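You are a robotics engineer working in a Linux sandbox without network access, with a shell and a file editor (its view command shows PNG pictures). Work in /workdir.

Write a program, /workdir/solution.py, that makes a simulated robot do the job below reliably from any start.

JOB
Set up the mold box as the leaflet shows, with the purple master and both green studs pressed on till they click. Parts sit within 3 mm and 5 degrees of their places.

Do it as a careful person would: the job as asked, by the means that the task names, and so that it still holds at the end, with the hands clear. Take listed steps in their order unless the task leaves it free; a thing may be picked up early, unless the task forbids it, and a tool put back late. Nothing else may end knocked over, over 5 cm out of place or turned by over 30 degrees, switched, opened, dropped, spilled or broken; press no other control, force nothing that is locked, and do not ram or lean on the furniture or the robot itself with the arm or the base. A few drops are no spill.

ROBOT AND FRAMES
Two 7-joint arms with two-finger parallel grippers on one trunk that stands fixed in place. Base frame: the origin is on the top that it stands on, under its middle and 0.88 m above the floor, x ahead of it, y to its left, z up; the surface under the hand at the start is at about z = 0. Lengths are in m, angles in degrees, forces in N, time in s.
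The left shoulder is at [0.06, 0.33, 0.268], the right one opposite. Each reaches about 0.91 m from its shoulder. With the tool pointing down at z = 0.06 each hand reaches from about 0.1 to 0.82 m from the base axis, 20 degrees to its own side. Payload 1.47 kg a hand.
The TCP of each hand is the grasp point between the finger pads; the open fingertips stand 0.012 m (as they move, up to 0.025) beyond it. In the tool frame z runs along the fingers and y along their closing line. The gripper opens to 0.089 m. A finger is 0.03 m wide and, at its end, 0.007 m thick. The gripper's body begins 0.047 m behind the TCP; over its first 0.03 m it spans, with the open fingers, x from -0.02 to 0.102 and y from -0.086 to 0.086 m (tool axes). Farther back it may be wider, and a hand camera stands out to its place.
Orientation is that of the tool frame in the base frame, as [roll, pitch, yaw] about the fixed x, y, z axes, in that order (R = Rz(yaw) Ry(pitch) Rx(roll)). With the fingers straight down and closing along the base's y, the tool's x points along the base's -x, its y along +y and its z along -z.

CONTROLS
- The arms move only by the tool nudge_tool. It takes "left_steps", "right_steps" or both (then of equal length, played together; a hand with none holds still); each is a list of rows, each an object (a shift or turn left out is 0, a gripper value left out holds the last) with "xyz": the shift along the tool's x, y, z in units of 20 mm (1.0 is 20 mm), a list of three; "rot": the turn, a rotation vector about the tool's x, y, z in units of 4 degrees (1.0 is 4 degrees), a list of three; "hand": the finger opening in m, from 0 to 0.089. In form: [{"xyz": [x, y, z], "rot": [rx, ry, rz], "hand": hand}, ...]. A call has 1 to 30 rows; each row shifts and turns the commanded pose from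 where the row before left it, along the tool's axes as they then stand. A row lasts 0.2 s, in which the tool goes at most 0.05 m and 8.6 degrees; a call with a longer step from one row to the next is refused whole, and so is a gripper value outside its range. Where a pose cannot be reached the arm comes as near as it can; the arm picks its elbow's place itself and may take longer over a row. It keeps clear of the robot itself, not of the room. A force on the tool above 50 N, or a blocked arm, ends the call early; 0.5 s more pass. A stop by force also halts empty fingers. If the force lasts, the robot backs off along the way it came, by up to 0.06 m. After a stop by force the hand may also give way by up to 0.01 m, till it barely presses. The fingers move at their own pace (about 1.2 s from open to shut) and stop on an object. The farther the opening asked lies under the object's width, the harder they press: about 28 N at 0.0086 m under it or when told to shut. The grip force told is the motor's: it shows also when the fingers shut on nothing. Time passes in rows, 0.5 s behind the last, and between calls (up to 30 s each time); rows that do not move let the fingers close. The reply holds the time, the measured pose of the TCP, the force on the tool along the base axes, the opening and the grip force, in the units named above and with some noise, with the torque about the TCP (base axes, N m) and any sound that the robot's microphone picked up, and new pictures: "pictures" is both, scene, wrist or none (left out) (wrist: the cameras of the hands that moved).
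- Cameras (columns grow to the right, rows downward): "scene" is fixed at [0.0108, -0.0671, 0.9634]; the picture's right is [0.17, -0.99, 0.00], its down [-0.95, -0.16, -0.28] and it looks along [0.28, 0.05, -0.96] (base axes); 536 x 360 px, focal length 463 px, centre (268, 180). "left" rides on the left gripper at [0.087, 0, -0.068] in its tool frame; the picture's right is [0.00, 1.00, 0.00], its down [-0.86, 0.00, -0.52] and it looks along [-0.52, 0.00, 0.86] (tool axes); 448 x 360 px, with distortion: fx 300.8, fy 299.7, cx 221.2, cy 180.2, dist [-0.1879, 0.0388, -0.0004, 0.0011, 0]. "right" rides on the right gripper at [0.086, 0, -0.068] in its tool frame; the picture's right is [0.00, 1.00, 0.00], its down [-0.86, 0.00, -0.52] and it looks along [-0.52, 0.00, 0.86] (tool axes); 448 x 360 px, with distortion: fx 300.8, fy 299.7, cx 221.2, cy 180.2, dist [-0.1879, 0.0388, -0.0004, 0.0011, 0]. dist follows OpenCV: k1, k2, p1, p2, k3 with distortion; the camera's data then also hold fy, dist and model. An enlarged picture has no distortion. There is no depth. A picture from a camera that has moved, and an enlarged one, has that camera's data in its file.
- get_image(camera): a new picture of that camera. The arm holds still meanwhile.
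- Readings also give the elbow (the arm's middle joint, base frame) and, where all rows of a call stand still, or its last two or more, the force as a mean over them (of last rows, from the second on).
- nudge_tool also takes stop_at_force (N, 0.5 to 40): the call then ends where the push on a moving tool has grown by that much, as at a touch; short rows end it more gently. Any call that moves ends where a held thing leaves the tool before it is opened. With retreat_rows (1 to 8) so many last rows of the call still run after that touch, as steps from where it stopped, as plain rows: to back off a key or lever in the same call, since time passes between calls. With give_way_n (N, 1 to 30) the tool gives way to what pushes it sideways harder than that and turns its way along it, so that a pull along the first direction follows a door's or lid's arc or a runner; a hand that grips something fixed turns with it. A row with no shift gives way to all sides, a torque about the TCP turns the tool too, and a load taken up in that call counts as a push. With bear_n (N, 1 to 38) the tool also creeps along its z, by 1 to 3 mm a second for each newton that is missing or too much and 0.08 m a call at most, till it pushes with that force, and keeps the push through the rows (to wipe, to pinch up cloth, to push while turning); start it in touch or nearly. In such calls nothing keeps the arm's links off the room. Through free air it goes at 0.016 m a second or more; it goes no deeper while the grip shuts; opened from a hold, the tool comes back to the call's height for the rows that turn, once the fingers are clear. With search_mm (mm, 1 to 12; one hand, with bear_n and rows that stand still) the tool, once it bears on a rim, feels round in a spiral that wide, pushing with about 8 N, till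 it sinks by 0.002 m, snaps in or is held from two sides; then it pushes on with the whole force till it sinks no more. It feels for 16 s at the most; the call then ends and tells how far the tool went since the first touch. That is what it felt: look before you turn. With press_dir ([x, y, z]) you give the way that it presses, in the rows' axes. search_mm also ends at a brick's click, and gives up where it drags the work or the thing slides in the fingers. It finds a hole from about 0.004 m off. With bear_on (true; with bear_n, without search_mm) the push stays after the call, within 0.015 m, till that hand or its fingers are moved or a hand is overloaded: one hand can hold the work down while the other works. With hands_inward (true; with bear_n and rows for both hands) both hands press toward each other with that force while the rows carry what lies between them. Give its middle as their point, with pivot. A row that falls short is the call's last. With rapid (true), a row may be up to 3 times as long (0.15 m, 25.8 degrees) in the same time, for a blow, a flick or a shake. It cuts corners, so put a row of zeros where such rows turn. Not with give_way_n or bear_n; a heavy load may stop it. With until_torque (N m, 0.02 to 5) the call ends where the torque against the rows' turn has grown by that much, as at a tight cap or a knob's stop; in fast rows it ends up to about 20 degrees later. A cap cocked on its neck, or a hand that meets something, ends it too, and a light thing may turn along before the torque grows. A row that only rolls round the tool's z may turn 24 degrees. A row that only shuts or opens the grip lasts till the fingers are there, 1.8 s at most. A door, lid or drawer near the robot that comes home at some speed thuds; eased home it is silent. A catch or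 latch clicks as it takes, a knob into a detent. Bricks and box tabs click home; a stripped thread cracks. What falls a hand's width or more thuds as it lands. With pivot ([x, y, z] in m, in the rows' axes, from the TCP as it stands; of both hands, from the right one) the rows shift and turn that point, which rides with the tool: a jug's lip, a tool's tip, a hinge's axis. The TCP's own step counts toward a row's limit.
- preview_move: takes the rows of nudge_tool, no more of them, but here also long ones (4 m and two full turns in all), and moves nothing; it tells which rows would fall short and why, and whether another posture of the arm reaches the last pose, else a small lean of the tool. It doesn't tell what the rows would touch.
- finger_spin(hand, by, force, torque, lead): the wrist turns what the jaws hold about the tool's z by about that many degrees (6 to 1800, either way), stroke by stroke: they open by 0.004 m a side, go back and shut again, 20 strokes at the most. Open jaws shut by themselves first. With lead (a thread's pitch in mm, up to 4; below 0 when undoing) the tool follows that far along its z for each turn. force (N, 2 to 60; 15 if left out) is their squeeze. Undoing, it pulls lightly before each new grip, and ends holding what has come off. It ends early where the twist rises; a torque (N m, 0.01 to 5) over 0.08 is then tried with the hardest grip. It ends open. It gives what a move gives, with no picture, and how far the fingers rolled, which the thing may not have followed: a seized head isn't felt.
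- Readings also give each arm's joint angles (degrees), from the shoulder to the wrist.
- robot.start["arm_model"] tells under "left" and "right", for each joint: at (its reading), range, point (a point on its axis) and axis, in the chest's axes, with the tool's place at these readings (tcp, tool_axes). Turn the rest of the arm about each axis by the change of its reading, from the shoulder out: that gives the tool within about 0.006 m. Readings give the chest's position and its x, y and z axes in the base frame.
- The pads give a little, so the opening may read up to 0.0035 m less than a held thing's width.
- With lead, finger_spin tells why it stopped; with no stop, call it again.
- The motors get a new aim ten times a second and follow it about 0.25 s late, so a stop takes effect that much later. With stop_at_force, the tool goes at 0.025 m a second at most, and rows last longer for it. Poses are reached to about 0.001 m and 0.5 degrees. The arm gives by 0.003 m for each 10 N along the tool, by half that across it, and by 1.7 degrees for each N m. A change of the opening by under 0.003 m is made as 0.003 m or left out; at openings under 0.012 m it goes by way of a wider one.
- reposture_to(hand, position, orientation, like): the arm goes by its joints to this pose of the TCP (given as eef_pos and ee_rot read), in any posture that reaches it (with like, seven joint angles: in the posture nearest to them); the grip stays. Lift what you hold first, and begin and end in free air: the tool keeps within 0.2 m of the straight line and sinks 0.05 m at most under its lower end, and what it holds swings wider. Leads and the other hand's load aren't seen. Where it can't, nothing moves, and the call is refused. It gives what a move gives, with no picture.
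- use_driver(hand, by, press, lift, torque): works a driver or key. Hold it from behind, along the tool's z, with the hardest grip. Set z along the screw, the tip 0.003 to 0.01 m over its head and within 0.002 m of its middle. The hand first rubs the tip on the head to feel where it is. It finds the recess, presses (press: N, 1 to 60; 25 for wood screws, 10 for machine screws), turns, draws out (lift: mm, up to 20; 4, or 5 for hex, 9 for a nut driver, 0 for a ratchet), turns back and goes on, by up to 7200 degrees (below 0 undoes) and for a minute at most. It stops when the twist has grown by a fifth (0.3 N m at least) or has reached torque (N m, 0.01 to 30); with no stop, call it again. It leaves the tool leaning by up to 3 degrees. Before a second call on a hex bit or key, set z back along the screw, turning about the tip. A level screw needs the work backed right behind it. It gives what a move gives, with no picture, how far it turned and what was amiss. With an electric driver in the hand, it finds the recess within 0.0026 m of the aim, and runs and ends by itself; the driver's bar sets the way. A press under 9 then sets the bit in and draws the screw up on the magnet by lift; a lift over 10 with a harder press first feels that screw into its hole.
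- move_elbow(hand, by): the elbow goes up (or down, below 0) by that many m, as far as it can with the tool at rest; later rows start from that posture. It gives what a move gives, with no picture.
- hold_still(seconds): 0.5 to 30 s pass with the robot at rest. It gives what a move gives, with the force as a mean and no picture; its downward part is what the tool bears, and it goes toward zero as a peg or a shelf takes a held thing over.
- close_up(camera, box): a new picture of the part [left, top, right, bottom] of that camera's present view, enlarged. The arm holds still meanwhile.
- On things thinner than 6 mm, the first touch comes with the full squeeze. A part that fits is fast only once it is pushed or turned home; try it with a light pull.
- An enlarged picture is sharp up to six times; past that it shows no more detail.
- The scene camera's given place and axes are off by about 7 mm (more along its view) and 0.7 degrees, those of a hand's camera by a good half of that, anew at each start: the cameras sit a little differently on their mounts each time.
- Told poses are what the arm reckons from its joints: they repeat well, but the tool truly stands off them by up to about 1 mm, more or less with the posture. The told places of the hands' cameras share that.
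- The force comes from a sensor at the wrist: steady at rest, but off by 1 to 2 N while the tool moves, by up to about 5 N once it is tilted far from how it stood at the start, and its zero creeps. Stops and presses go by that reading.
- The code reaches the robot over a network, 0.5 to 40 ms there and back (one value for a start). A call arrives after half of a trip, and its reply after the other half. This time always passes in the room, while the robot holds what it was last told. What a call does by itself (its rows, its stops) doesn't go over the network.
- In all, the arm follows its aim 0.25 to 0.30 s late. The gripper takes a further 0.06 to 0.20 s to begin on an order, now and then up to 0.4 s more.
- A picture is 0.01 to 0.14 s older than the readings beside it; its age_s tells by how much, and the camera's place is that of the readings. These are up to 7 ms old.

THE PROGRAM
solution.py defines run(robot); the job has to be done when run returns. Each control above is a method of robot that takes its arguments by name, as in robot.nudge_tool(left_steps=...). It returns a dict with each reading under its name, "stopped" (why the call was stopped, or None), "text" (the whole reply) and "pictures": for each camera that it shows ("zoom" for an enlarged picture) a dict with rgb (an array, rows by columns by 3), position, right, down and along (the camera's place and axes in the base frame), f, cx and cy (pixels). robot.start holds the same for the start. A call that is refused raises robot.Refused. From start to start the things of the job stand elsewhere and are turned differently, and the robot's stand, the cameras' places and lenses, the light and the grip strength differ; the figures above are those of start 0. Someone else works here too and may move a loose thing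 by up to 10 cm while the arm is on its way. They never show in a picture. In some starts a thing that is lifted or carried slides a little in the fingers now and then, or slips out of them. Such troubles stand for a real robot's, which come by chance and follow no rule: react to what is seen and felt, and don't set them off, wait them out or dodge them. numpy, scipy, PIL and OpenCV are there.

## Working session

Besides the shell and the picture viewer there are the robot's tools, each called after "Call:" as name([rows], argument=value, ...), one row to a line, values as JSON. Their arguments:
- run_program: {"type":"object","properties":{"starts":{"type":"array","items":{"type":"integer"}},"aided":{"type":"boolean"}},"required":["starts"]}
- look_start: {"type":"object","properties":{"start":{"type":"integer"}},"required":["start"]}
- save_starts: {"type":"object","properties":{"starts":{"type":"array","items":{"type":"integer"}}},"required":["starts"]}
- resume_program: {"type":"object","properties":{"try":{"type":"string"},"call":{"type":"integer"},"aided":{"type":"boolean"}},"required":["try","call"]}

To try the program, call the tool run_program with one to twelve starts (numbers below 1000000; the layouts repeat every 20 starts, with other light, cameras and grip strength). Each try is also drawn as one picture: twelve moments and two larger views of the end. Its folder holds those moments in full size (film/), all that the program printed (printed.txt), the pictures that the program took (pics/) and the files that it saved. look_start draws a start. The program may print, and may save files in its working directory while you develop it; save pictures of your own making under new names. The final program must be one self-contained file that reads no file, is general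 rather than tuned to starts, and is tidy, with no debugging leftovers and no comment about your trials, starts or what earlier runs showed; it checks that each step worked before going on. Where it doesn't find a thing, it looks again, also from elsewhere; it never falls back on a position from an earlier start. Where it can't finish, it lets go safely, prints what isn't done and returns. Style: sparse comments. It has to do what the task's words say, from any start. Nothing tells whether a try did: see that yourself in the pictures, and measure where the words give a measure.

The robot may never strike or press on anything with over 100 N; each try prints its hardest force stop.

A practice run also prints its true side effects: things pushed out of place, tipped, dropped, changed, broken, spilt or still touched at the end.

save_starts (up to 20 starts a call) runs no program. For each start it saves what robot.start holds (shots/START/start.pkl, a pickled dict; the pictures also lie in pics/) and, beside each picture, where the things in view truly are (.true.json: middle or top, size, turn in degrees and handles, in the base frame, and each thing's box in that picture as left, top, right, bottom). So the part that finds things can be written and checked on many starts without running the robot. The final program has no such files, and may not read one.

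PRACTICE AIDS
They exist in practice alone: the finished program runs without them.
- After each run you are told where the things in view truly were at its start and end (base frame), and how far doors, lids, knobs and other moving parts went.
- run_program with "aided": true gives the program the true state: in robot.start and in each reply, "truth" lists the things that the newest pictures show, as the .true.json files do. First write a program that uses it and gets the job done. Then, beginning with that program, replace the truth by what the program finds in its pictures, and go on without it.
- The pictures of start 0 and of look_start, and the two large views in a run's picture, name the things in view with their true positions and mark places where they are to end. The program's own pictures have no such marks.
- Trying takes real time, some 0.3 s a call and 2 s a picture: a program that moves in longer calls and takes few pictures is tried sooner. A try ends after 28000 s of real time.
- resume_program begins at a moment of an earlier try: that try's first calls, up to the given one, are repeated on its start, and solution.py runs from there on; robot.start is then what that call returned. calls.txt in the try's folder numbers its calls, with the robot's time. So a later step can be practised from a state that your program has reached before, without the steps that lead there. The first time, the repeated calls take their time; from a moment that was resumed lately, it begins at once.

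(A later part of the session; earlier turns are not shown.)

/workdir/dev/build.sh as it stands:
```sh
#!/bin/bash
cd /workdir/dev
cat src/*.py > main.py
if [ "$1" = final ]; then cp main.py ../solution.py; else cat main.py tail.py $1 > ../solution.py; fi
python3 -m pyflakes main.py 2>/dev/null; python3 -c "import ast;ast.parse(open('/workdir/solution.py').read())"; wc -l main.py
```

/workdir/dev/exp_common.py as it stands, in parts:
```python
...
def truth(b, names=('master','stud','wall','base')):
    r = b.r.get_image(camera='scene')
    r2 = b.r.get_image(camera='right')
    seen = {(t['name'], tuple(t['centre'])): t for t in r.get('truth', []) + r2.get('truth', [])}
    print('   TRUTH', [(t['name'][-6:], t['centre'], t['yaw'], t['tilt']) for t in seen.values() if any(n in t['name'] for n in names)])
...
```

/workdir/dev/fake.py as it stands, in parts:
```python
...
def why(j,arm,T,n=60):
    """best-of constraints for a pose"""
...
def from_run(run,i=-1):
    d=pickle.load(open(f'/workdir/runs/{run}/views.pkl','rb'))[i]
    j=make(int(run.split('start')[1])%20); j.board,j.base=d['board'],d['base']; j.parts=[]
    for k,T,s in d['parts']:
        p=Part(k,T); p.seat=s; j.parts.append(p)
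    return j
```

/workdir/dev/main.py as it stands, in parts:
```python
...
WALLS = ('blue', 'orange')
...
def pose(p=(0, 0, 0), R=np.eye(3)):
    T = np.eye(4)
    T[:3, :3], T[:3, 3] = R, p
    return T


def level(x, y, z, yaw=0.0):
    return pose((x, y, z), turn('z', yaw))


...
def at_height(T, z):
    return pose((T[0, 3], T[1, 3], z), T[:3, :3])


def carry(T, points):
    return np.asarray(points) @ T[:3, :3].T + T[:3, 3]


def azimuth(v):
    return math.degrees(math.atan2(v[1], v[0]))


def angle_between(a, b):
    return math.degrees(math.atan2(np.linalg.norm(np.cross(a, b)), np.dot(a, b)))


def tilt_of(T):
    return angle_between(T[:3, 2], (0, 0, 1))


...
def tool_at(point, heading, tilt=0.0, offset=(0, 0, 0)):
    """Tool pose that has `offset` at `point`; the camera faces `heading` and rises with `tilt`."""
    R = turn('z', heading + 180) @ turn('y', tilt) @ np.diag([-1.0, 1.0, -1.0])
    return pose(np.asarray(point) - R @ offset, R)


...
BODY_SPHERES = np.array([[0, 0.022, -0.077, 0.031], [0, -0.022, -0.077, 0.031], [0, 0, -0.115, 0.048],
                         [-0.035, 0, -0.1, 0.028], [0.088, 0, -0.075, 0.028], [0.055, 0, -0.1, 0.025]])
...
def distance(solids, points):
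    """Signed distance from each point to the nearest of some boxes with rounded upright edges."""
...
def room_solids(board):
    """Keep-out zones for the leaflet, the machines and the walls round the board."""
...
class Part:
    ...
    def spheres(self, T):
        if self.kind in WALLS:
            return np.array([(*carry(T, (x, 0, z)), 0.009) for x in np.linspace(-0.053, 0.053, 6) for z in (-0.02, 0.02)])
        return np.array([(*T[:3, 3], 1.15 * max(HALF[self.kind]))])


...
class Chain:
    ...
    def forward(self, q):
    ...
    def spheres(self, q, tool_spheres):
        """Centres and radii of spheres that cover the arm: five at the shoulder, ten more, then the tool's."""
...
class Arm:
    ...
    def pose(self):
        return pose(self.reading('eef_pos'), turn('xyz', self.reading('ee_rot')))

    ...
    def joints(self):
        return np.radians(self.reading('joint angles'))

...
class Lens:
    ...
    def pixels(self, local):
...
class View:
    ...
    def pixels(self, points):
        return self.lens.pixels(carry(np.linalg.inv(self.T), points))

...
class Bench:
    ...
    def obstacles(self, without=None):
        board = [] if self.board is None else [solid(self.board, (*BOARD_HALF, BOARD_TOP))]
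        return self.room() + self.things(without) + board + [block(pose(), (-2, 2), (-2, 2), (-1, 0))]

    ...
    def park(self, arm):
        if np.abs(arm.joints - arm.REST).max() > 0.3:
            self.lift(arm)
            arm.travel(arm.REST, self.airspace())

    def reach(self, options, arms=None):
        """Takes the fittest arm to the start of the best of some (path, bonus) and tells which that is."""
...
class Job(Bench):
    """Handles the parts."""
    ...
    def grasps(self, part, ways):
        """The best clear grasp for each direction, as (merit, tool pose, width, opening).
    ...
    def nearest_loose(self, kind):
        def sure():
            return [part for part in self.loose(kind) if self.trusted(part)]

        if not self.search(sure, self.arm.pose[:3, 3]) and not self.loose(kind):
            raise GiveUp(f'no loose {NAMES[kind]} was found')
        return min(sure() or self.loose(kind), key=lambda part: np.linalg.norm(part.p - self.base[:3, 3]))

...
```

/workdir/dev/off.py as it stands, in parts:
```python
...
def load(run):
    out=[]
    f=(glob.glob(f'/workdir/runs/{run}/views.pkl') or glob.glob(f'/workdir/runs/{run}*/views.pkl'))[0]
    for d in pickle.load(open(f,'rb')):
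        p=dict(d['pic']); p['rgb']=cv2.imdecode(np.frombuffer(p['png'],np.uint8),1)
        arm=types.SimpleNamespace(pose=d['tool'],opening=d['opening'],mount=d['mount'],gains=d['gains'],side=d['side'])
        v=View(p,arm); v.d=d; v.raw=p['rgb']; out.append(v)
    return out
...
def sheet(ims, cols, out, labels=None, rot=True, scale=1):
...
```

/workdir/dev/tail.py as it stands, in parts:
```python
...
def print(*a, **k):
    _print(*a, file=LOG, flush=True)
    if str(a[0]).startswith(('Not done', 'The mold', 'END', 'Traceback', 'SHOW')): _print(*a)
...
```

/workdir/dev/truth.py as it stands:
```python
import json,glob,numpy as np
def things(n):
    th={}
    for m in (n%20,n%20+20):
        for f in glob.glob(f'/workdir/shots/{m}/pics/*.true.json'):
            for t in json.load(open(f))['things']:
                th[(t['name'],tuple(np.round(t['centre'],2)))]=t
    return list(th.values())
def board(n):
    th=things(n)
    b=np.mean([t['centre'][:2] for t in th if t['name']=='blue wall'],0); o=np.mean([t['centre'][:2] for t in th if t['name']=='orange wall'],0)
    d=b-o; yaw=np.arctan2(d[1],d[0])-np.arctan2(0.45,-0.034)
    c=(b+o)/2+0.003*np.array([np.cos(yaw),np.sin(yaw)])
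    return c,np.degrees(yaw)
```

```bash
cd /workdir/runs && cut -c1-190 020_start19/log.txt | grep -v "stopped in row" | head -120
```

```text
STEP #0 find_board ['master'] t=0 cpu=0
STEP #14 calibrate ['master'] t=29 cpu=1
calibrated left [ 2.5 -0.5 -7.7] [-0.12  0.45 -0.56] 0.07 [4, 4, 4, 4, 4, 4] err [ 0.6 -1.8 -0. ] true [0.229, 0.046, 0.022] yaw -109 tilt 0
STEP #31 calibrate ['master'] t=57 cpu=2
calibrated right [ 0.  -2.8  0.3] [-0.24 -0.13 -0.2 ] 0.11 [4, 4, 4, 4, 4, 4] err [0.5 0.6 0. ] true [0.229, 0.046, 0.022] yaw -109 tilt 0
STEP #48 find_parts ['master'] t=80 cpu=3
survey board [0.237 0.041] 0.0 base [0.2295 0.0466 0.027 ] [('master', '[-1.5  2.5  0. ] t'), ('stud', '[-3.6 -1.7 11. ] t'), ('orange', '[ 0.6  1.6 -0. ] t'), ('orange', '[ 0.3  1.  -0. ] t
STEP #55 advance ['master'] t=90 cpu=4
    shade 0.98
    shade 0.95
  inspect 0.14 right master [ 0.1918 -0.1036  0.023 ] tilt 0 az 165 | err [0.8 0.4 0. ] true [0.191, -0.104, 0.023] yaw 111 tilt 0
  refine 0.11 n48 master [ 0.192  -0.1035  0.023 ] tilt 0 az 165 | err [1.  0.5 0. ] true [0.191, -0.104, 0.023] yaw 111 tilt 0
  picked #72 right head 60 w 0.0376 in_hand [ 0.0004 -0.      0.022 ] q [ 15. -49.  46. 162.  38.  62. -31.]
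  base True [0.2294 0.0464 0.0272] 161.2 0.03 [4] err [0.4 0.4 0.2] true [0.229, 0.046, 0.022] yaw -109 tilt 0
  HELD master true-exp(tool) [-0.7 -0.2  0.4] tilt 0 exp 0 w 0.0376 gf 27.8
      #79 touch 5 at [-0.4 -0.1 10.2]
      #80 nudge_tool ['the right tool went since the first touch: [0.0066, -0.0082, 0.0001]']
  let go #80 [0.2358 0.0383 0.0645] part [0.2357 0.0391 0.0425] head 120 q [ 25.   6.  39. 142.  -7.  32. -50.]
      #85 touch 4 at [ 0.1 -0.3  5.4]
      #86 touch 20 at [ 0.6  0.4 30. ]
      #87 nudge_tool ['heard: snap']
      #87 touch 38 at [ 0.3  0.3 28.9]
STEP #88 advance ['stud'] t=150 cpu=5
  inspect 0.17 right stud [0.2017 0.2124 0.016 ] tilt 90 az -93 | err [-0.3  0.4 -0. ] true [0.202, 0.212, 0.016] yaw 175 tilt 90
  refine 0.15 n48 stud [0.2017 0.2127 0.016 ] tilt 90 az -95 | err [-0.3  0.7 -0. ] true [0.202, 0.212, 0.016] yaw 175 tilt 90
      #101 touch 5 at [-0.2 -0.2  8. ]
Setback: the fingers met something at the stud
  inspect 0.23 right stud [0.2018 0.2123 0.016 ] tilt 90 az -94 | err [-0.2  0.3 -0. ] true [0.202, 0.212, 0.016] yaw 174 tilt 90
  refine 0.12 n48 stud [0.2018 0.2128 0.016 ] tilt 90 az -95 | err [-0.2  0.8 -0. ] true [0.202, 0.212, 0.016] yaw 174 tilt 90
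      #113 touch 5 at [-0.4 -0.1  8.8]
Setback: the fingers met something at the stud
  inspect 0.20 right stud [0.2019 0.2122 0.016 ] tilt 90 az -94 | err [-0.1  0.2 -0. ] true [0.202, 0.212, 0.016] yaw 174 tilt 90
  refine 0.12 n48 stud [0.2017 0.2127 0.016 ] tilt 90 az -95 | err [-0.3  0.7 -0. ] true [0.202, 0.212, 0.016] yaw 174 tilt 90
      #125 touch 5 at [ 0.3 -0.3  8.3]
Setback: the fingers met something at the stud
  inspect 0.27 right stud [0.202  0.2122 0.016 ] tilt 90 az -94 | err [-0.   0.2 -0. ] true [0.202, 0.212, 0.016] yaw 174 tilt 90
  refine 0.12 n48 stud [0.202  0.2125 0.016 ] tilt 90 az -95 | err [-0.   0.5 -0. ] true [0.202, 0.212, 0.016] yaw 174 tilt 90
      #137 touch 5 at [-0.2 -0.4  8.2]
Setback: the fingers met something at the stud
  inspect 0.21 right stud [0.2021 0.2123 0.016 ] tilt 90 az -94 | err [ 0.1  0.3 -0. ] true [0.202, 0.212, 0.016] yaw 174 tilt 90
  refine 0.11 n48 stud [0.202  0.2125 0.016 ] tilt 90 az -95 | err [-0.   0.5 -0. ] true [0.202, 0.212, 0.016] yaw 174 tilt 90
      #149 touch 5 at [ 1.1 -0.2  8.9]
Setback: the fingers met something at the stud
  inspect 0.26 right stud [0.2018 0.2122 0.016 ] tilt 90 az -94 | err [-0.2  0.2 -0. ] true [0.202, 0.212, 0.016] yaw 174 tilt 90
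  refine 0.12 n48 stud [0.2019 0.2127 0.016 ] tilt 90 az -95 | err [-0.1  0.7 -0. ] true [0.202, 0.212, 0.016] yaw 174 tilt 90
      #161 touch 5 at [-0.  -0.5  8.1]
Setback: the fingers met something at the stud
  inspect 0.26 right stud [0.2021 0.2122 0.016 ] tilt 90 az -94 | err [ 0.1  0.2 -0. ] true [0.202, 0.212, 0.016] yaw 174 tilt 90
  refine 0.12 n48 stud [0.202  0.2127 0.016 ] tilt 90 az -95 | err [ 0.   0.7 -0. ] true [0.202, 0.212, 0.016] yaw 174 tilt 90
      #173 touch 5 at [-0.1 -0.6  8.2]
Setback: the fingers met something at the stud
  inspect 0.14 right stud [0.202  0.2122 0.016 ] tilt 90 az -94 | err [-0.   0.2 -0. ] true [0.202, 0.212, 0.016] yaw 174 tilt 90
  refine 0.14 n48 stud [0.2018 0.2126 0.016 ] tilt 90 az -95 | err [-0.2  0.6 -0. ] true [0.202, 0.212, 0.016] yaw 174 tilt 90
  picked #187 right head -95 w 0.0137 in_hand [-0.0055  0.      0.0205] q [ 84.  23. -10. 105.   5.  52. 167.]
      #193 touch 2.5 at [-0.3  0.9 29.1]
  let go #193 [0.2368 0.034  0.0754] part [0.2276 0.0499 0.0648] head 120 q [  58.   24.  -27.  144.   92.   85. -165.]
    shade 1.06
    shade 1.12
  inspect 0.06 right stud [0.226  0.0521 0.0658] tilt 19 az 130 | err [-0.   0.1  1.8] true [0.226, 0.052, 0.064] yaw -49 tilt 18
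  refine 0.18 n48 stud [0.2251 0.053  0.0658] tilt 19 az 130 | err [-0.9  1.   1.8] true [0.226, 0.052, 0.064] yaw -49 tilt 18
  picked #209 right head 130 w 0.014 in_hand [-0.0002 -0.      0.0174] q [ 69.  -0.  -2. 137.  -0.  43. -64.]
      #213 touch 2.5 at [ 0.5 -0.2 32.3]
  let go #213 [0.2773 0.1608 0.0395] part [0.2775 0.1608 0.0221] head 180 q [  64.   28.    2.  113.   -1.   39. -113.]
    shade 1.05
    shade 1.00
  inspect 0.07 right stud [0.2843 0.1612 0.018 ] tilt 0 az 149 | err [0.3 0.2 0. ] true [0.284, 0.161, 0.018] yaw -2 tilt 0
  refine 0.03 n48 stud [0.284  0.1611 0.018 ] tilt 0 az 149 | err [0.  0.1 0. ] true [0.284, 0.161, 0.018] yaw -2 tilt 0
  picked #229 right head -60 w 0.0137 in_hand [0.003  0.     0.0185] q [ 64.  20.   2. 109.  -1.  50. 126.]
  base True [0.2366 0.0395 0.0268] 159.1 0.04 [4] err [ 0.6  0.5 -0.2] true [0.236, 0.039, 0.022] yaw -111 tilt 0
  HELD stud true-exp(tool) [-0.2  0.2 -0.2] tilt 0 exp 0 w 0.0137 gf 28.1
      #235 touch 5 at [-0.2  0.4  9.6]
  let go #236 [0.2206 0.0746 0.0546] part [0.2218 0.072  0.0361] head -66 q [ 65.  11.   4. 136.  -1.  33. 135.]
STEP #238 advance ['stud'] t=356 cpu=19
  inspect 0.59 right stud [ 0.3436 -0.113   0.007 ] tilt 90 az 117 | err [ 0.6 -0.  -0. ] true [0.343, -0.113, 0.007] yaw 25 tilt 90
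  refine 0.40 n48 stud [ 0.344 -0.113  0.007] tilt 90 az 116 | err [ 1.  0. -0.] true [0.343, -0.113, 0.007] yaw 25 tilt 90
      #250 touch 5 at [-0.9 -0.   3.6]
Setback: the fingers met something at the stud
  inspect 0.34 right stud [ 0.3437 -0.1126  0.007 ] tilt 90 az 116 | err [ 0.7  0.4 -0. ] true [0.343, -0.113, 0.007] yaw 25 tilt 90
  refine 0.28 n48 stud [ 0.3436 -0.1128  0.007 ] tilt 90 az 116 | err [ 0.6  0.2 -0. ] true [0.343, -0.113, 0.007] yaw 25 tilt 90
      #262 touch 5 at [-0.7 -0.3  1.4]
Setback: the fingers missed the stud
  inspect 0.04 right stud [ 0.3487 -0.1105  0.007 ] tilt 90 az 116 | err [ 0.7  0.5 -0. ] true [0.348, -0.111, 0.007] yaw 26 tilt 90
  refine 0.02 n48 stud [ 0.3489 -0.1106  0.007 ] tilt 90 az 115 | err [ 0.9  0.4 -0. ] true [0.348, -0.111, 0.007] yaw 26 tilt 90
Setback: the fingers missed the stud
  inspect 0.05 right stud [ 0.3493 -0.1103  0.007 ] tilt 90 az 115 | err [ 0.3  0.7 -0. ] true [0.349, -0.111, 0.007] yaw 26 tilt 90
  refine 0.02 n48 stud [ 0.3496 -0.1104  0.007 ] tilt 90 az 115 | err [ 0.6  0.6 -0. ] true [0.349, -0.111, 0.007] yaw 26 tilt 90
Setback: the fingers missed the stud
  inspect 0.09 right stud [ 0.3556 -0.1068  0.007 ] tilt 90 az 106 | err [ 0.6  0.2 -0. ] true [0.355, -0.107, 0.007] yaw 16 tilt 90
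  refine 0.05 n48 stud [ 0.3556 -0.1067  0.007 ] tilt 90 az 105 | err [ 0.6  0.3 -0. ] true [0.355, -0.107, 0.007] yaw 16 tilt 90
  picked #307 right head -180 w 0.0168 in_hand [-0.01   -0.      0.0283] q [  34.  -12.    4.  147.    1.   45. -143.]
      #313 touch 2.5 at [ 0.1 -0.6 30.3]
  let go #313 [ 0.2171 -0.0996  0.0446] part [ 0.2171 -0.0896  0.0163] head -90 q [ 50. -14.   6. 167.   3.  26. 143.]
  inspect 0.08 right stud [ 0.2173 -0.0903  0.016 ] tilt 90 az -176 | err [ 0.3 -0.3 -0. ] true [0.217, -0.09, 0.016] yaw 94 tilt 90
  refine 0.08 n48 stud [ 0.2172 -0.0898  0.016 ] tilt 90 az -176 | err [ 0.2  0.2 -0. ] true [0.217, -0.09, 0.016] yaw 94 tilt 90
  picked #329 right head -176 w 0.014 in_hand [-0.0051  0.      0.0199] q [  63.  -28.   -6.  162.   -3.   46. -124.]
      #334 touch 2.5 at [-0.1  0.4 30.4]
  let go #334 [0.2433 0.0282 0.0784] part [0.235  0.0425 0.0662] head 120 q [  44.   16.  -12.  146.   87.   71. -160.]
    shade 1.09
    shade 1.06
  inspect 0.02 right stud [0.2381 0.0388 0.064 ] tilt 0 az -2 | err [1.1 0.8 0. ] true [0.237, 0.038, 0.064] yaw 13 tilt 0
  refine 0.03 n48 stud [0.2379 0.0385 0.064 ] tilt 0 az -2 | err [0.9 0.5 0. ] true [0.237, 0.038, 0.064] yaw 13 tilt 0
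  picked #350 right head 120 w 0.0137 in_hand [ 0.0029 -0.      0.0188] q [ 52.  -2.  11. 139.   1.  43. -57.]
  base True [0.2365 0.0395 0.0269] 159.0 0.04 [4] err [ 0.5  0.5 -0.1] true [0.236, 0.039, 0.022] yaw -111 tilt 0
  HELD stud true-exp(tool) [ 0.6 -0.3 -0.3] tilt 0 exp 0 w 0.0137 gf 27.3
      #356 touch 5 at [-0.   0.1 10.5]
  let go #357 [0.2523 0.0031 0.0549] part [0.2512 0.0059 0.0361] head 114 q [ 50.   3.  10. 147.  -1.  30. -53.]
STEP #359 advance ['blue'] t=525 cpu=35
  refine 0.03 n48 blue [0.2157 0.2355 0.036 ] tilt 0 az 180 | err [ 0.7  0.5 -0. ] true [0.215, 0.235, 0.036] yaw 0 tilt 0
  refine 0.11 n48 blue [0.2157 0.2357 0.036 ] tilt 0 az -180 | err [ 0.7  0.7 -0. ] true [0.215, 0.235, 0.036] yaw 0 tilt 0
  picked #371 right head 0 w 0.006 in_hand [ 0.0001 -0.      0.028 ] q [67. 26.  9. 94. -4. 60. 77.]
  base True [0.2366 0.0394 0.027 ] 159.0 0.05 [4] err [ 0.6  0.4 -0. ] true [0.236, 0.039, 0.022] yaw -111 tilt 0
  HELD blue true-exp(tool) [-1.   0.4 -0.3] tilt 0 exp 0 w 0.006 gf 27.4
      #378 touch 3 at [0.2 0.4 6.8]
      #381 touch 7 at [0.1 0.1 5.2]
  let go #381 [0.1993 0.0538 0.076 ] part [0.1994 0.0539 0.048 ] head 69 q [ 61.   4.   9. 141.  -1.  35.   2.]
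STEP #382 advance ['blue'] t=555 cpu=35
  refine 0.33 n48 blue [0.1993 0.0534 0.0482] tilt 0 az -111 | err [0.3 0.4 0.2] true [0.199, 0.053, 0.048] yaw 69 tilt 0
  seated True drift 0.3 [4] blue [0.1991 0.0535 0.0482] tilt 0 az -111 | err [0.1 0.5 0.2] true [0.199, 0.053, 0.048] yaw 69 tilt 0
  refine 0.06 n48 blue [0.2157 0.2954 0.036 ] tilt 0 az -0 | err [ 0.7  0.4 -0. ] true [0.215, 0.295, 0.036] yaw 0 tilt 0
  refine 0.15 n48 blue [0.2157 0.2954 0.036 ] tilt 0 az 0 | err [ 0.7  0.4 -0. ] true [0.215, 0.295, 0.036] yaw 0 tilt 0
```

```bash
cd /workdir/dev && cat > t5.py <<'EOF'
from off import *
vs=load('020_start19')
ims=[];lab=[]
for v in vs:
    if 88<v.d['call']<=101 or 238<v.d['call']<=250:
        im=np.clip(v.rgb,0,255).astype(np.uint8).copy()
        for k,T,s in v.d['parts']:
            if k in WALLS:
                C=at_height(T,0.01)
                pts=carry(C,[(x,y,0.01) for x,y in ((-.031,-.0095),(.031,-.0095),(.031,.0095),(-.031,.0095))])
                px=v.pixels(pts)
                if np.abs(px).max()<3000: cv2.polylines(im,[(px*16).astype(np.int32)],True,(255,0,0),1,cv2.LINE_AA,4)
        ims.append(im);lab.append(v.d['call'])
sheet(ims,3,'/workdir/v/a.png',lab)
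print(lab)
EOF
python3 t5.py; sed -n '/^9[5-9] /,/^10[2] /p' ../runs/020_start19/moves.txt | cut -c1-200
```

```text
[90, 93, 98, 240, 242, 247]
95 reposture_to right [0.2012, 0.2073, 0.1251] [-179.9, -0.1, -93.4] [85.0, 22.9, -10.9, 104.8, 5.2, 52.9, 165.1] [0.1, 0.2, -0.1] 0.0 [86.0, 23.0, -12.0, 105.0, 6.0, 53.0, 164.0] None
97 nudge_tool right [0.2012, 0.2073, 0.125] [-179.9, -0.1, -93.3] [85.0, 22.9, -10.9, 104.8, 5.2, 52.9, 165.1] [0.0, 0.0, 0.1] 0.02 (1, None) None
99 nudge_tool right [0.2014, 0.2074, 0.1146] [-179.9, -0.1, -94.9] [85.1, 23.8, -11.0, 105.4, 5.5, 51.4, 166.4] [0.0, 0.0, 0.1] 0.02 (1, None) None
100 nudge_tool right [0.2013, 0.2073, 0.0764] [-179.9, -0.1, -94.8] [84.6, 27.3, -10.3, 107.0, 6.4, 46.3, 165.8] [0.0, 0.1, 0.2] 0.02 (8, 5) None
101 nudge_tool right [0.201, 0.2075, 0.0446] [-180.0, -0.1, -94.8] [84.2, 30.7, -9.7, 107.6, 7.2, 42.3, 165.3] [-0.3, -0.5, -0.3] 0.02 (9, 5) stopped in row 9 (right hand): the force on the tool chang
102 nudge_tool right [0.2011, 0.2081, 0.1159] [-179.9, 0.0, -94.8] [84.8, 23.7, -10.6, 105.3, 5.3, 51.4, 166.5] [0.1, 0.1, -0.2] 0.02 (6, None) None
```

View /workdir/v/a.png

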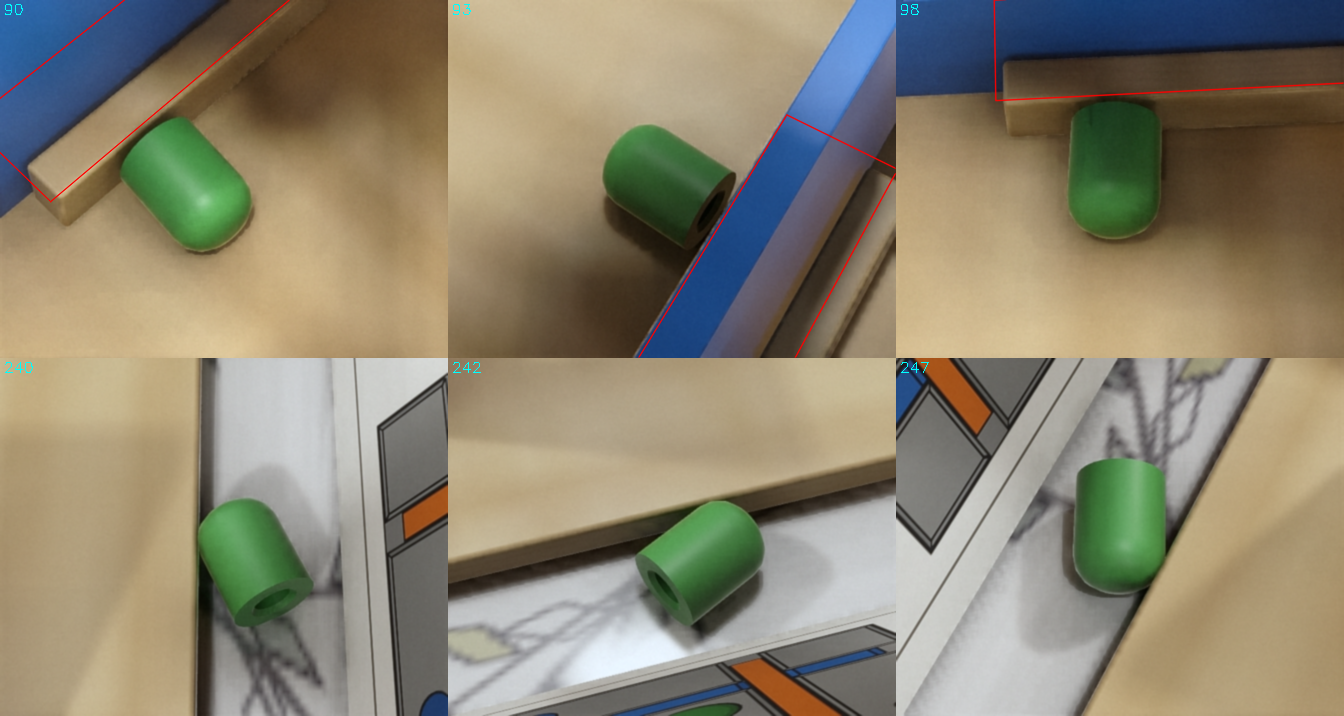

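```bash
cd /workdir/runs && cut -c1-200 020_start6/log.txt | grep -v "stopped in row" | sed -n '5,32p'; cd ../dev; cat > t6.py <<'EOF'
from fake import *
j=from_run('020_start6')
print(j.board[:3,3], azimuth(j.board[:3,0]), j.base[:3,3])
for p in j.parts: print(p.kind,p.p,tilt_of(p.T),p.seat is not None)
print([c[0][:3,3] for c in j.cleats])
part=j.nearest_loose('stud'); toward=azimuth(part.T[:3,2])
g=j.grasps(part,[(toward,0,-0.005,0)]); print(g)
g=j.grasps(part,[(toward + d, tilt, offset, 0.4 * (d % 180 == 0) + 0.4 * (d % 90 == 0) - 40 * abs(offset))
                for d in range(0, 360, 15) for tilt in (0, -16, 16, -30, 30) for offset in (0, -0.005, 0.005, -0.01, 0.01)])
print(len(g))
for m,T,w,o in sorted(g,key=lambda g:-g[0])[:6]:
    print(round(m,2),T[:3,3],round(azimuth(T[:3,0])),round(angle_between(T[:3,2],(0,0,-1))),w,o)
    for a in j.arms: print('   ',why(j,a,T))
EOF
python3 t6.py
```

```text
calibrated right [2.  0.5 0.6] [0.03 0.26 0.23] 0.16 [4, 4, 4, 4, 4, 4] err [-0.5 -0.1 -0. ] true [0.28, 0.032, 0.022] yaw 2 tilt 0
STEP #46 find_parts ['master'] t=80 cpu=3
survey board [0.2698 0.002 ] -0.5 base [0.2795 0.0319 0.027 ] [('master', '[-1.7  0.3  0. ] t'), ('orange', '[-0.9  0.2 -0. ] t'), ('orange', '[-1.3 -0.2 -0. ] t'), ('stud', '[-0.4  0.1  2. ] t'), ('s
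STEP #54 advance ['master'] t=91 cpu=4
    shade 1.03
    shade 1.00
  inspect 0.18 right master [ 0.3229 -0.1188  0.023 ] tilt 0 az 101 | err [-0.1 -0.8  0. ] true [0.323, -0.118, 0.023] yaw 147 tilt 0
  refine 0.22 n48 master [ 0.3228 -0.1186  0.023 ] tilt 0 az 101 | err [-0.2 -0.6  0. ] true [0.323, -0.118, 0.023] yaw 147 tilt 0
  picked #70 right head 90 w 0.0372 in_hand [-0.0001 -0.      0.0229] q [ 17. -19.  22. 151.   9.  47. -58.]
  base True [0.2793 0.0316 0.0267] 91.8 0.05 [3] err [-0.7 -0.4 -0.3] true [0.28, 0.032, 0.022] yaw 2 tilt 0
  HELD master true-exp(tool) [ 0.2 -0.2 -0.1] tilt 0 exp 0 w 0.0372 gf 28.0
      #76 touch 5 at [0.6 0.4 5.8]
  let go #76 [0.2799 0.032  0.0654] part [0.28   0.032  0.0425] head 120 q [ 27.   9.  31. 138.  -8.  34. -55.]
      #80 touch 4 at [0.1 0.3 5.7]
      #81 touch 20 at [ 0.6  0.6 29.9]
      #82 nudge_tool ['heard: snap']
      #82 touch 38 at [ 0.5  0.9 28.8]
STEP #83 advance ['stud'] t=136 cpu=5
  inspect 0.12 left stud [0.2889 0.1699 0.016 ] tilt 90 az -81 | err [-1.1  0.9 -0. ] true [0.29, 0.169, 0.016] yaw -171 tilt 90
Setback: out of reach
  inspect 0.13 left stud [0.2889 0.1705 0.016 ] tilt 90 az -81 | err [-1.1  1.5 -0. ] true [0.29, 0.169, 0.016] yaw -171 tilt 90
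Setback: out of reach
  inspect 0.09 left stud [0.2886 0.1709 0.016 ] tilt 90 az -80 | err [-1.4  1.9 -0. ] true [0.29, 0.169, 0.016] yaw -171 tilt 90
Setback: out of reach
  inspect 0.12 left stud [0.2887 0.1699 0.016 ] tilt 90 az -81 | err [-1.3  0.9 -0. ] true [0.29, 0.169, 0.016] yaw -171 tilt 90
Setback: out of reach
  inspect 0.07 left stud [0.2888 0.1702 0.016 ] tilt 90 az -81 | err [-1.2  1.2 -0. ] true [0.29, 0.169, 0.016] yaw -171 tilt 90
Setback: out of reach
[0.2698 0.002  0.    ] -0.5 [0.2793 0.0316 0.0267]
master [0.2793 0.0316 0.0407] 0.0 True
orange [ 0.2821 -0.1928  0.036 ] 0.0 False
orange [ 0.2807 -0.2532  0.036 ] 0.0 False
stud [0.2885 0.1716 0.016 ] 90.0 False
stud [0.3587 0.1776 0.018 ] 0.0 False
blue [0.2624 0.1958 0.036 ] 90.0 False
blue [0.2536 0.2581 0.036 ] 0.0 False
[array([0.253, 0.257, 0.01 ]), array([ 0.283, -0.193,  0.01 ]), array([0.253, 0.197, 0.01 ]), array([ 0.282, -0.253,  0.01 ])]
[]
0
```

```bash
cd /workdir/runs && grep -n -B12 -A6 "leant" 020_start18/log.txt | cut -c1-260; sed -n '/^16[3-9] /p;/^170 /p' 020_start18/moves.txt | cut -c1-260; ls 020_start18 020_start18/film | head -40
```

```text
40-    shade 0.53
41-    shade 0.40
42-  inspect 0.06 left stud [0.1647 0.2417 0.0094] tilt 158 az -29 | err [-0.3 -1.3  0.4] true [0.165, 0.243, 0.009] yaw -173 tilt 157
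43-  refine 0.08 n48 stud [0.1652 0.2423 0.0094] tilt 158 az -29 | err [ 0.2 -0.7  0.4] true [0.165, 0.243, 0.009] yaw -173 tilt 157
44-  picked #143 right head 76 w 0.014 in_hand [ 0.0005 -0.      0.021 ] q [ 33.  28.  50. 116. -39.  35.  31.]
45-      #147 touch 2.5 at [ 0.2  0.2 28.9]
46-  let go #147 [0.2477 0.1202 0.0384] part [0.2482 0.1202 0.0174] head 0 q [ 34.  25.  34. 124. -23.  37.  83.]
47-    shade 0.11
48-    shade 0.17
49-  inspect 0.09 right stud [0.2497 0.1203 0.0184] tilt 156 az -169 | err [-0.3  0.3  0.4] true [0.25, 0.12, 0.018] yaw 108 tilt 157
50-  refine 0.09 n48 stud [0.2502 0.1204 0.0184] tilt 156 az -170 | err [0.2 0.4 0.4] true [0.25, 0.12, 0.018] yaw 108 tilt 157
51-  picked #164 right head -170 w 0.0137 in_hand [-0.0049 -0.      0.018 ] q [  36.   13.   32.  122.   -9.   47. -115.]
52:      #168 nudge_tool ['the right wrist leant on something, up to 13 N', 'stopped in row 15 (right hand): the arm was blocked; the commanded pose is now the measured one']
53-Setback: the right hand was stopped: stopped in row 15 (right hand): the arm was blocked; the commanded pose is now the measured one
54-      #174 touch 2.5 at [ 0.4  0.2 30.4]
55-  let go #174 [0.2435 0.1202 0.0368] part [0.2484 0.1202 0.0188] head -180 q [ 31.  26.  37. 124. -26.  38. -94.]
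56-    shade 0.42
57-    shade 0.20
58-  inspect 0.16 right stud [0.2477 0.1197 0.0184] tilt 157 az 180 | err [-0.3 -0.3  0.4] true [0.248, 0.12, 0.018] yaw 99 tilt 157
59-  refine 0.09 n48 stud [0.2482 0.1198 0.0184] tilt 157 az 180 | err [ 0.2 -0.2  0.4] true [0.248, 0.12, 0.018] yaw 99 tilt 157
60-  picked #189 right head 179 w 0.0137 in_hand [-0.0045  0.      0.0181] q [  33.   14.   36.  122.  -11.   47. -104.]
61:      #194 nudge_tool ['the right wrist leant on something, up to 7 N']
62-      #194 touch 2.5 at [ 0.3  0.1 35.5]
63-  let go #194 [0.2608 0.1201 0.036 ] part [0.2483 0.12   0.0222] head -180 q [  22.   56.   36.   88.   13.   80. -133.]
64-  inspect 0.13 left stud [0.2511 0.1184 0.016 ] tilt 90 az -180 | err [ 0.1 -0.6 -0. ] true [0.251, 0.119, 0.016] yaw 90 tilt 90
65-  refine 0.10 n48 stud [0.2512 0.1187 0.016 ] tilt 90 az 180 | err [ 0.2 -0.3 -0. ] true [0.251, 0.119, 0.016] yaw 90 tilt 90
66-  picked #215 left head 179 w 0.014 in_hand [-0.0051 -0.      0.0213] q [   6.  -38.   45.  161.   33.   53. -158.]
67-      #221 touch 2.5 at [ 0.  -0.  30.6]
163 nudge_tool right [0.2453, 0.1197, 0.0364] [179.9, 0.0, -170.3] [40.6, 23.5, 26.9, 124.4, -17.9, 35.7, -109.4] [-0.3, 0.0, -0.1] 0.0137 (1, None) None
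164 nudge_tool right [0.2451, 0.1194, 0.1192] [179.9, 0.0, -170.3] [36.5, 13.1, 32.1, 122.3, -9.3, 46.9, -115.4] [-0.3, 0.0, -0.2] 0.0137 (7, None) None
165 reposture_to right [0.2509, 0.1138, 0.1279] [-175.6, -26.7, -178.7] [29.3, 26.4, 33.0, 104.3, 6.9, 70.8, -124.0] [-0.1, 0.1, -0.2] 0.0137 [30.0, 27.0, 33.0, 104.0, 7.0, 71.0, -124.0] None
166 reposture_to right [0.2602, 0.1205, 0.1154] [179.8, -56.1, -179.9] [24.2, 45.3, 31.6, 88.6, 21.2, 87.6, -133.1] [-0.1, 0.2, -0.2] 0.0137 [24.0, 45.0, 32.0, 89.0, 21.0, 88.0, -133.0] None
168 nudge_tool right [0.2601, 0.12, 0.0438] [180.0, -56.1, 179.9] [25.7, 52.9, 29.9, 88.1, 18.6, 81.7, -136.0] [0.0, 0.2, 0.0] 0.0137 (15, 5) stopped in row 15 (right hand): the arm was blocked; the com
169 nudge_tool right [0.259, 0.1198, 0.1154] [180.0, -56.2, 179.9] [23.3, 45.5, 32.8, 89.0, 20.6, 87.3, -132.6] [-0.1, 0.2, -0.2] 0.0137 (6, None) None
170 reposture_to right [0.2524, 0.1131, 0.1275] [-173.3, -26.8, 175.5] [23.0, 28.6, 40.1, 104.4, 3.7, 70.6, -116.6] [-0.1, 0.0, -0.1] 0.0137 [24.0, 28.0, 39.0, 104.0, 4.0, 71.0, -117.0] None
020_start18:
calls.txt
film
film.png
log.txt
moves.txt
pics
printed.txt
solution.py
start.pkl
states.pkl
views.pkl

020_start18/film:
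00_0s.png
01_22s.png
02_43s.png
03_76s.png
04_100s.png
05_133s.png
06_168s.png
07_213s.png
08_270s.png
09_375s.png
10_465s.png
11_563s.png
```

```bash
cd /workdir/dev; cat > t6.py <<'EOF'
from fake import *
last=None
for d in pickle.load(open('/workdir/runs/020_start6/views.pkl','rb')):
    s=[(k,T[:3,3].round(3).tolist(),round(tilt_of(T))) for k,T,_ in d['parts'] if k=='blue']
    if s!=last: print(d['call'],d['tag'][-3:],s)
    last=s
j=from_run('020_start18',20)
print(j.board[:3,3],azimuth(j.board[:3,0]),truth.board(18))
a=j.arms[1]
for q in ([25.7, 52.9, 29.9, 88.1, 18.6, 81.7, -136.0],[22,56,36,88,13,80,-133]):
    q=np.radians([q]); c,r=a.chain.spheres(q,BODY_SPHERES)
    for i in range(4,len(r)):
        d=[distance([s],c[0,i][None])[0]-r[i] for s in j.obstacles()]
        if min(d)<0.04: print(i,c[0,i],r[i],round(min(d),4),np.argmin(d))
    P,A,T=a.chain.forward(q); print(P[0],A[0])
EOF
python3 t6.py; cat ../runs/020_start18/calls.txt | sed -n '166,170p' | cut -c1-300
```

```text
3 ['attempt', 'find_board', 'overview'] []
49 ['find_parts', 'scan', 'overview'] [('blue', [0.262, 0.196, 0.036], 90), ('blue', [0.254, 0.258, 0.036], 0)]
[ 0.288 -0.01   0.   ] 0.0 (array([ 0.285, -0.01 ]), np.float64(-1.2722218725854067e-14))
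12 [0.3932 0.12   0.1332] 0.05 0.0188 7
13 [0.4264 0.12   0.1555] 0.05 0.026 8
14 [0.4637 0.1199 0.1807] 0.05 0.0119 6
15 [0.3244 0.1422 0.0869] 0.031 0.015 22
16 [0.3243 0.0982 0.0869] 0.031 0.0292 27
17 [0.3558 0.1201 0.1081] 0.048 0.0217 7
18 [0.3629 0.1201 0.0707] 0.028 0.0208 27
[[ 0.06   -0.33    0.2679]
 [ 0.06   -0.33    0.2679]
 [ 0.2706 -0.2287  0.4446]
 [ 0.284  -0.1932  0.4083]
 [ 0.4346  0.0671  0.227 ]
 [ 0.4346  0.0671  0.227 ]
 [ 0.3847  0.12    0.1275]] [[ 0.      0.      1.    ]
 [-0.4334  0.9012  0.    ]
 [ 0.7188  0.3457  0.6032]
 [-0.6467  0.6509  0.3976]
 [ 0.279   0.687  -0.671 ]
 [-0.3865  0.7199  0.5765]
 [-0.8296  0.0017 -0.5583]]
12 [0.3891 0.1241 0.1272] 0.05 0.0134 7
13 [0.4221 0.1245 0.1497] 0.05 0.0201 8
14 [0.4592 0.1249 0.1751] 0.05 0.0123 6
15 [0.3202 0.1454 0.0804] 0.031 0.0091 22
16 [0.3208 0.1014 0.0803] 0.031 0.0234 27
17 [0.3519 0.1237 0.1018] 0.048 0.0199 7
18 [0.3592 0.1239 0.0644] 0.028 0.0166 27
[[ 0.06   -0.33    0.2679]
 [ 0.06   -0.33    0.2679]
 [ 0.2852 -0.239   0.4317]
 [ 0.2957 -0.2016  0.3965]
 [ 0.4322  0.0688  0.2187]
 [ 0.4322  0.0688  0.2187]
 [ 0.3806  0.124   0.1214]] [[ 0.      0.      1.    ]
 [-0.3744  0.9273  0.    ]
 [ 0.7688  0.3103  0.5592]
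 [-0.6077  0.6271  0.4873]
 [ 0.2263  0.7248 -0.6507]
 [-0.4208  0.6752  0.6058]
 [-0.8259 -0.0089 -0.5638]]
166 258.3 s reposture_to
167 258.3 s preview_move
168 262.1 s nudge_tool
169 263.9 s nudge_tool
170 265.3 s reposture_to
```

View /workdir/runs/020_start18/film/08_270s.png

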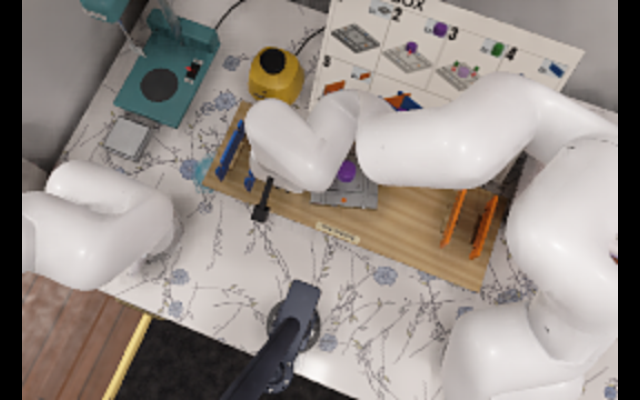

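```bash
cd /workdir/dev; cat > t5.py <<'EOF'
from off import *
import truth, json
ims=[];lab=[]
for n in (18,3,7,14,19,6):
    s=pickle.load(open(f'/workdir/shots/{n}/start.pkl','rb'))
    c,yaw=truth.board(n); board=level(*c,0,yaw)
    vs=load(f'020_start{n}')
    arm={v.d['side']:v.d['mount'] for v in vs}
    best=None
    L=room_solids(board)[0]; F=L[0]@pose((-L[1][0],0,0))
    pts=carry(F,[(0,y,z) for y,z in ((-.235,-.1675),(.235,-.1675),(.235,.1675),(-.235,.1675))])
    dense=np.vstack([np.linspace(pts[i],pts[(i+1)%4],30) for i in range(4)])
    sc=[]
    for v in vs:
        v.arm.mount=arm[v.d['side']]
        px=v.pixels(dense); z=carry(np.linalg.inv(v.T),dense)[:,2]
        ok=(px[:,0]>0)&(px[:,0]<448)&(px[:,1]>0)&(px[:,1]<360)&(z>0.05)
        sc.append((ok.sum(),px,ok))
    i=int(np.argmax([s[0] for s in sc])); v=vs[i]; im=v.raw.copy()
    for p in sc[i][1][sc[i][2]]: cv2.circle(im,tuple(int(x) for x in p),1,(255,0,0),-1)
    ims.append(im); lab.append((n,v.d['call']))
sheet(ims,3,'/workdir/v/a.png',lab)
EOF
python3 t5.py; python3 - <<'EOF'
import json,glob
for n in (18,3,7):
    f=glob.glob(f'/workdir/shots/{n}/pics/*scene*.true.json')[0]
    d=json.load(open(f)); d=d if isinstance(d,list) else d.get('things',d)
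    print(n,[(t['name'],t.get('centre'),t.get('size')) for t in d if not any(k in t['name'] for k in ('wall','stud','master','base'))])
EOF
```

```text
18 [('mold box leaflet', [0.505, -0.07, 0.133], [0.42, 0.193, 0.265]), ('paint shaker rubber cup', [0.453, 0.23, 0.082], None), ('paint shaker plug', [0.673, 0.15, 0.24], [0.036, 0.04, 0.043]), ('ultraviolet lamp', [0.418, -0.42, 0.048], [0.224, 0.184, 0.095]), ('paint shaker', [0.453, 0.23, 0.035], [0.114, 0.114, 0.07]), ('resin stirrer head', [0.396, 0.45, 0.299], None), ('mold making board', [0.285, -0.01, 0.01], [0.58, 0.2, 0.02]), ('ultraviolet lamp tray', [0.375, -0.42, 0.019], None)]
3 [('mold box leaflet', [0.489, -0.014, 0.133], [0.42, 0.193, 0.265]), ('paint shaker rubber cup', [0.453, 0.28, 0.082], None), ('resin stirrer paddle', [0.348, 0.5, 0.184], None), ('paint shaker plug', [0.673, 0.2, 0.24], [0.036, 0.04, 0.043]), ('paint shaker', [0.453, 0.28, 0.035], [0.114, 0.114, 0.07]), ('ultraviolet lamp', [0.418, -0.37, 0.048], [0.224, 0.184, 0.095]), ('ultraviolet lamp start button', [0.368, -0.435, 0.1], None), ('ultraviolet lamp tray', [0.375, -0.37, 0.019], None)]
7 [('paint shaker plug', [0.673, 0.15, 0.24], [0.036, 0.04, 0.043]), ('paint shaker rubber cup', [0.453, 0.23, 0.082], None), ('mold box leaflet', [0.517, -0.073, 0.133], [0.42, 0.193, 0.265]), ('paint shaker', [0.453, 0.23, 0.035], [0.114, 0.114, 0.07]), ('paint shaker cord', [0.627, 0.167, 0.062], None), ('mold making board', [0.285, -0.01, 0.01], [0.58, 0.2, 0.02]), ('ultraviolet lamp', [0.418, -0.42, 0.048], [0.224, 0.184, 0.095]), ('ultraviolet lamp start button', [0.368, -0.485, 0.1], None)]
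```

View /workdir/v/a.png

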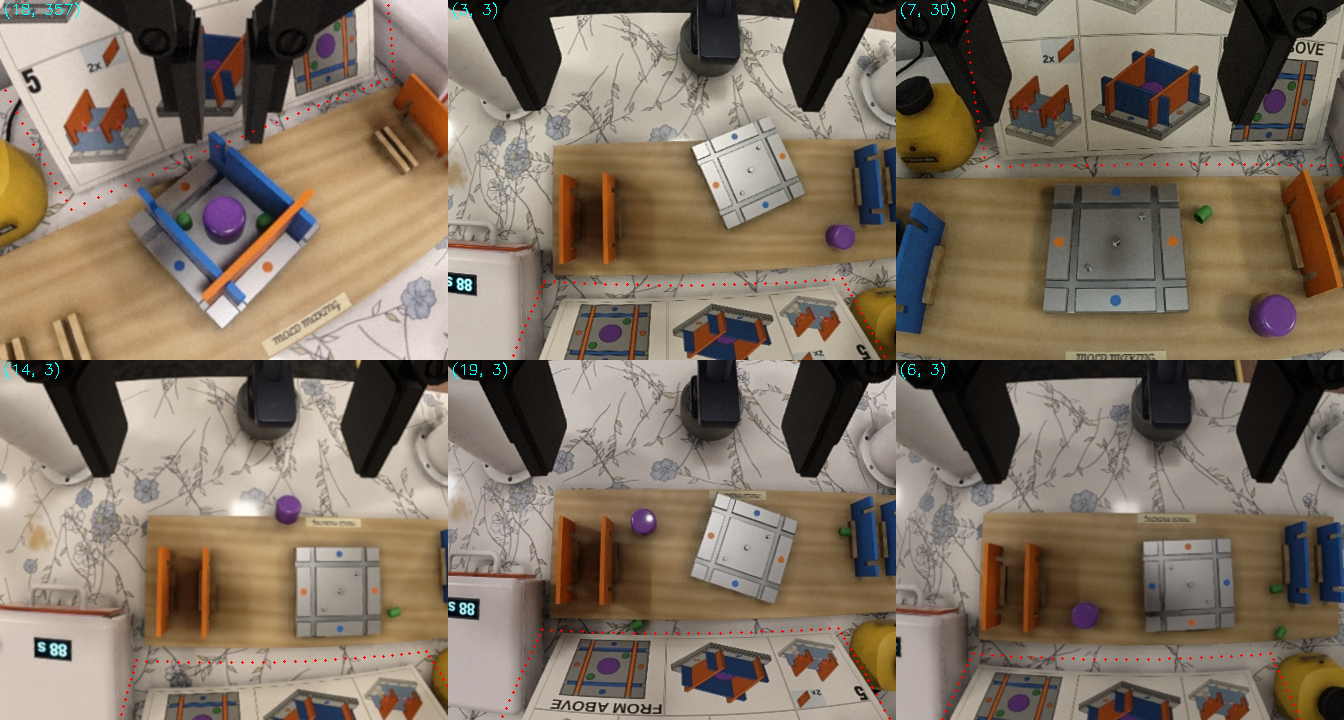

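```bash
cd /workdir/dev; cat > x_wrist.py <<'EOF'

def run(robot):
    j = Job(robot); j.board = level(0.285, -0.01, 0)
    left, right = j.arms
    j.park(left)
    out = []
    for h, tilt, p in ((90, 80, (0.3, 0.05, 0.3)), (-90, 80, (0.27, -0.15, 0.3)), (90, -60, (0.3, -0.1, 0.3)), (180, 60, (0.25, 0.0, 0.25))):
        try:
            j.reach([([tool_at(p, h, tilt)], 0)], [right])
        except Setback as e:
            print('SHOW', e); continue
        pic = robot.get_image(camera='scene')['pictures']['scene']
        out.append((dict(pic), right.joints, right.chain.spheres(right.joints[None], BODY_SPHERES)))
    pickle.dump(out, open('wrist.pkl', 'wb'))
EOF
./build.sh x_wrist.py
```

```text
1609 main.py
```

Call:
run_program(starts=[18], aided=true)

```text
start 18: the program ran to its end; ended at 22 s after 13 calls; force stops 0; side effects: none; picture: runs/021_start18/film.png
truly, at the start (base frame, m): grooved base middle [0.31, 0.018, 0.022], turned 17.0 degrees; blue wall middle [0.265, 0.245, 0.036], turned 0.0 degrees; orange wall middle [0.299, -0.205, 0.036], turned 0.0 degrees; blue wall middle [0.265, 0.185, 0.036], turned 0.0 degrees; orange wall middle [0.299, -0.265, 0.036], turned 0.0 degrees; paperweight master middle [0.188, -0.2, 0.023], turned -56.0 degrees; locating stud middle [0.165, 0.243, 0.009], turned -173.0 degrees; locating stud middle [0.232, -0.148, 0.016], turned 65.0 degrees; mold box leaflet middle [0.505, -0.07, 0.133], turned -90.0 degrees; paint shaker rubber cup middle [0.453, 0.23, 0.082], slid to -0.0 (shut 0.0, open 0.004); paint shaker plug middle [0.673, 0.15, 0.24], turned -90.0 degrees; ultraviolet lamp middle [0.418, -0.42, 0.048], turned -90.0 degrees; paint shaker middle [0.453, 0.23, 0.035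], turned -90.0 degrees; resin stirrer head middle [0.396, 0.45, 0.299], slid to 0.0 (shut 0.0, open 0.11); mold making board middle [0.285, -0.01, 0.01], turned -90.0 degrees; ultraviolet lamp tray middle [0.375, -0.42, 0.019], slid to 0.0 (shut 0.0, open 0.13)
truly, at the end (base frame, m): grooved base middle [0.31, 0.018, 0.022], turned 17.0 degrees; blue wall middle [0.265, 0.245, 0.036], turned 0.0 degrees; orange wall middle [0.299, -0.205, 0.036], turned 0.0 degrees; blue wall middle [0.265, 0.185, 0.036], turned 0.0 degrees; orange wall middle [0.299, -0.265, 0.036], turned 0.0 degrees; paperweight master middle [0.188, -0.2, 0.023], turned -56.0 degrees; locating stud middle [0.165, 0.243, 0.009], turned -173.0 degrees; locating stud middle [0.232, -0.148, 0.016], turned 65.0 degrees; mold making board middle [0.285, -0.01, 0.01], turned -90.0 degrees; mold box leaflet middle [0.505, -0.07, 0.133], turned -90.0 degrees; paint shaker rubber cup middle [0.453, 0.23, 0.082], slid to -0.0 (shut 0.0, open 0.004); paint shaker middle [0.453, 0.23, 0.035], turned -90.0 degrees; resin stirrer head middle [0.396, 0.45, 0.299], slid to 0.0 (shut 0.0, open 0.11); paint shaker plug middle [0.673, 0.15, 0.24], turned -90.0 degrees
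truly, parts that move: paint shaker rubber cup slides from 0 (shut) to 4 (open) mm: -0 at the start, -0 to -0 on the way, -0 at the end; resin stirrer head slides from 0 (shut) to 110 (open) mm: 0 at the start, 0 to 0 on the way, 0 at the end; ultraviolet lamp tray slides from 0 (shut) to 130 (open) mm: 0 at the start, 0 to 0 on the way, 0 at the end; resin stirrer paddle turns from 0 (shut) to 360 (open) degrees: 0 at the start, 0 to 0 on the way, 0 at the end
```

```bash
cd /workdir/dev; cat > t5.py <<'EOF'
from off import *
out=pickle.load(open('/workdir/runs/021_start18/wrist.pkl','rb'))
ims=[]
for pic,q,(c,r) in out:
    im=cv2.resize(pic['rgb'],None,fx=2,fy=2,interpolation=cv2.INTER_CUBIC)
    R=np.transpose([pic['right'],pic['down'],pic['along']]); loc=(c[0]-pic['position'])@R
    for l,rr in zip(loc,r):
        u=2*(pic['f']*l[0]/l[2]+pic['cx']); v=2*(pic['f']*l[1]/l[2]+pic['cy'])
        cv2.circle(im,(int(u),int(v)),int(2*pic['f']*rr/l[2]),(255,0,0),1,cv2.LINE_AA)
    ims.append(im[100:700,150:950])
sheet(ims,2,'/workdir/v/a.png',rot=False)
EOF
python3 t5.py
```

```text
(no output)
```

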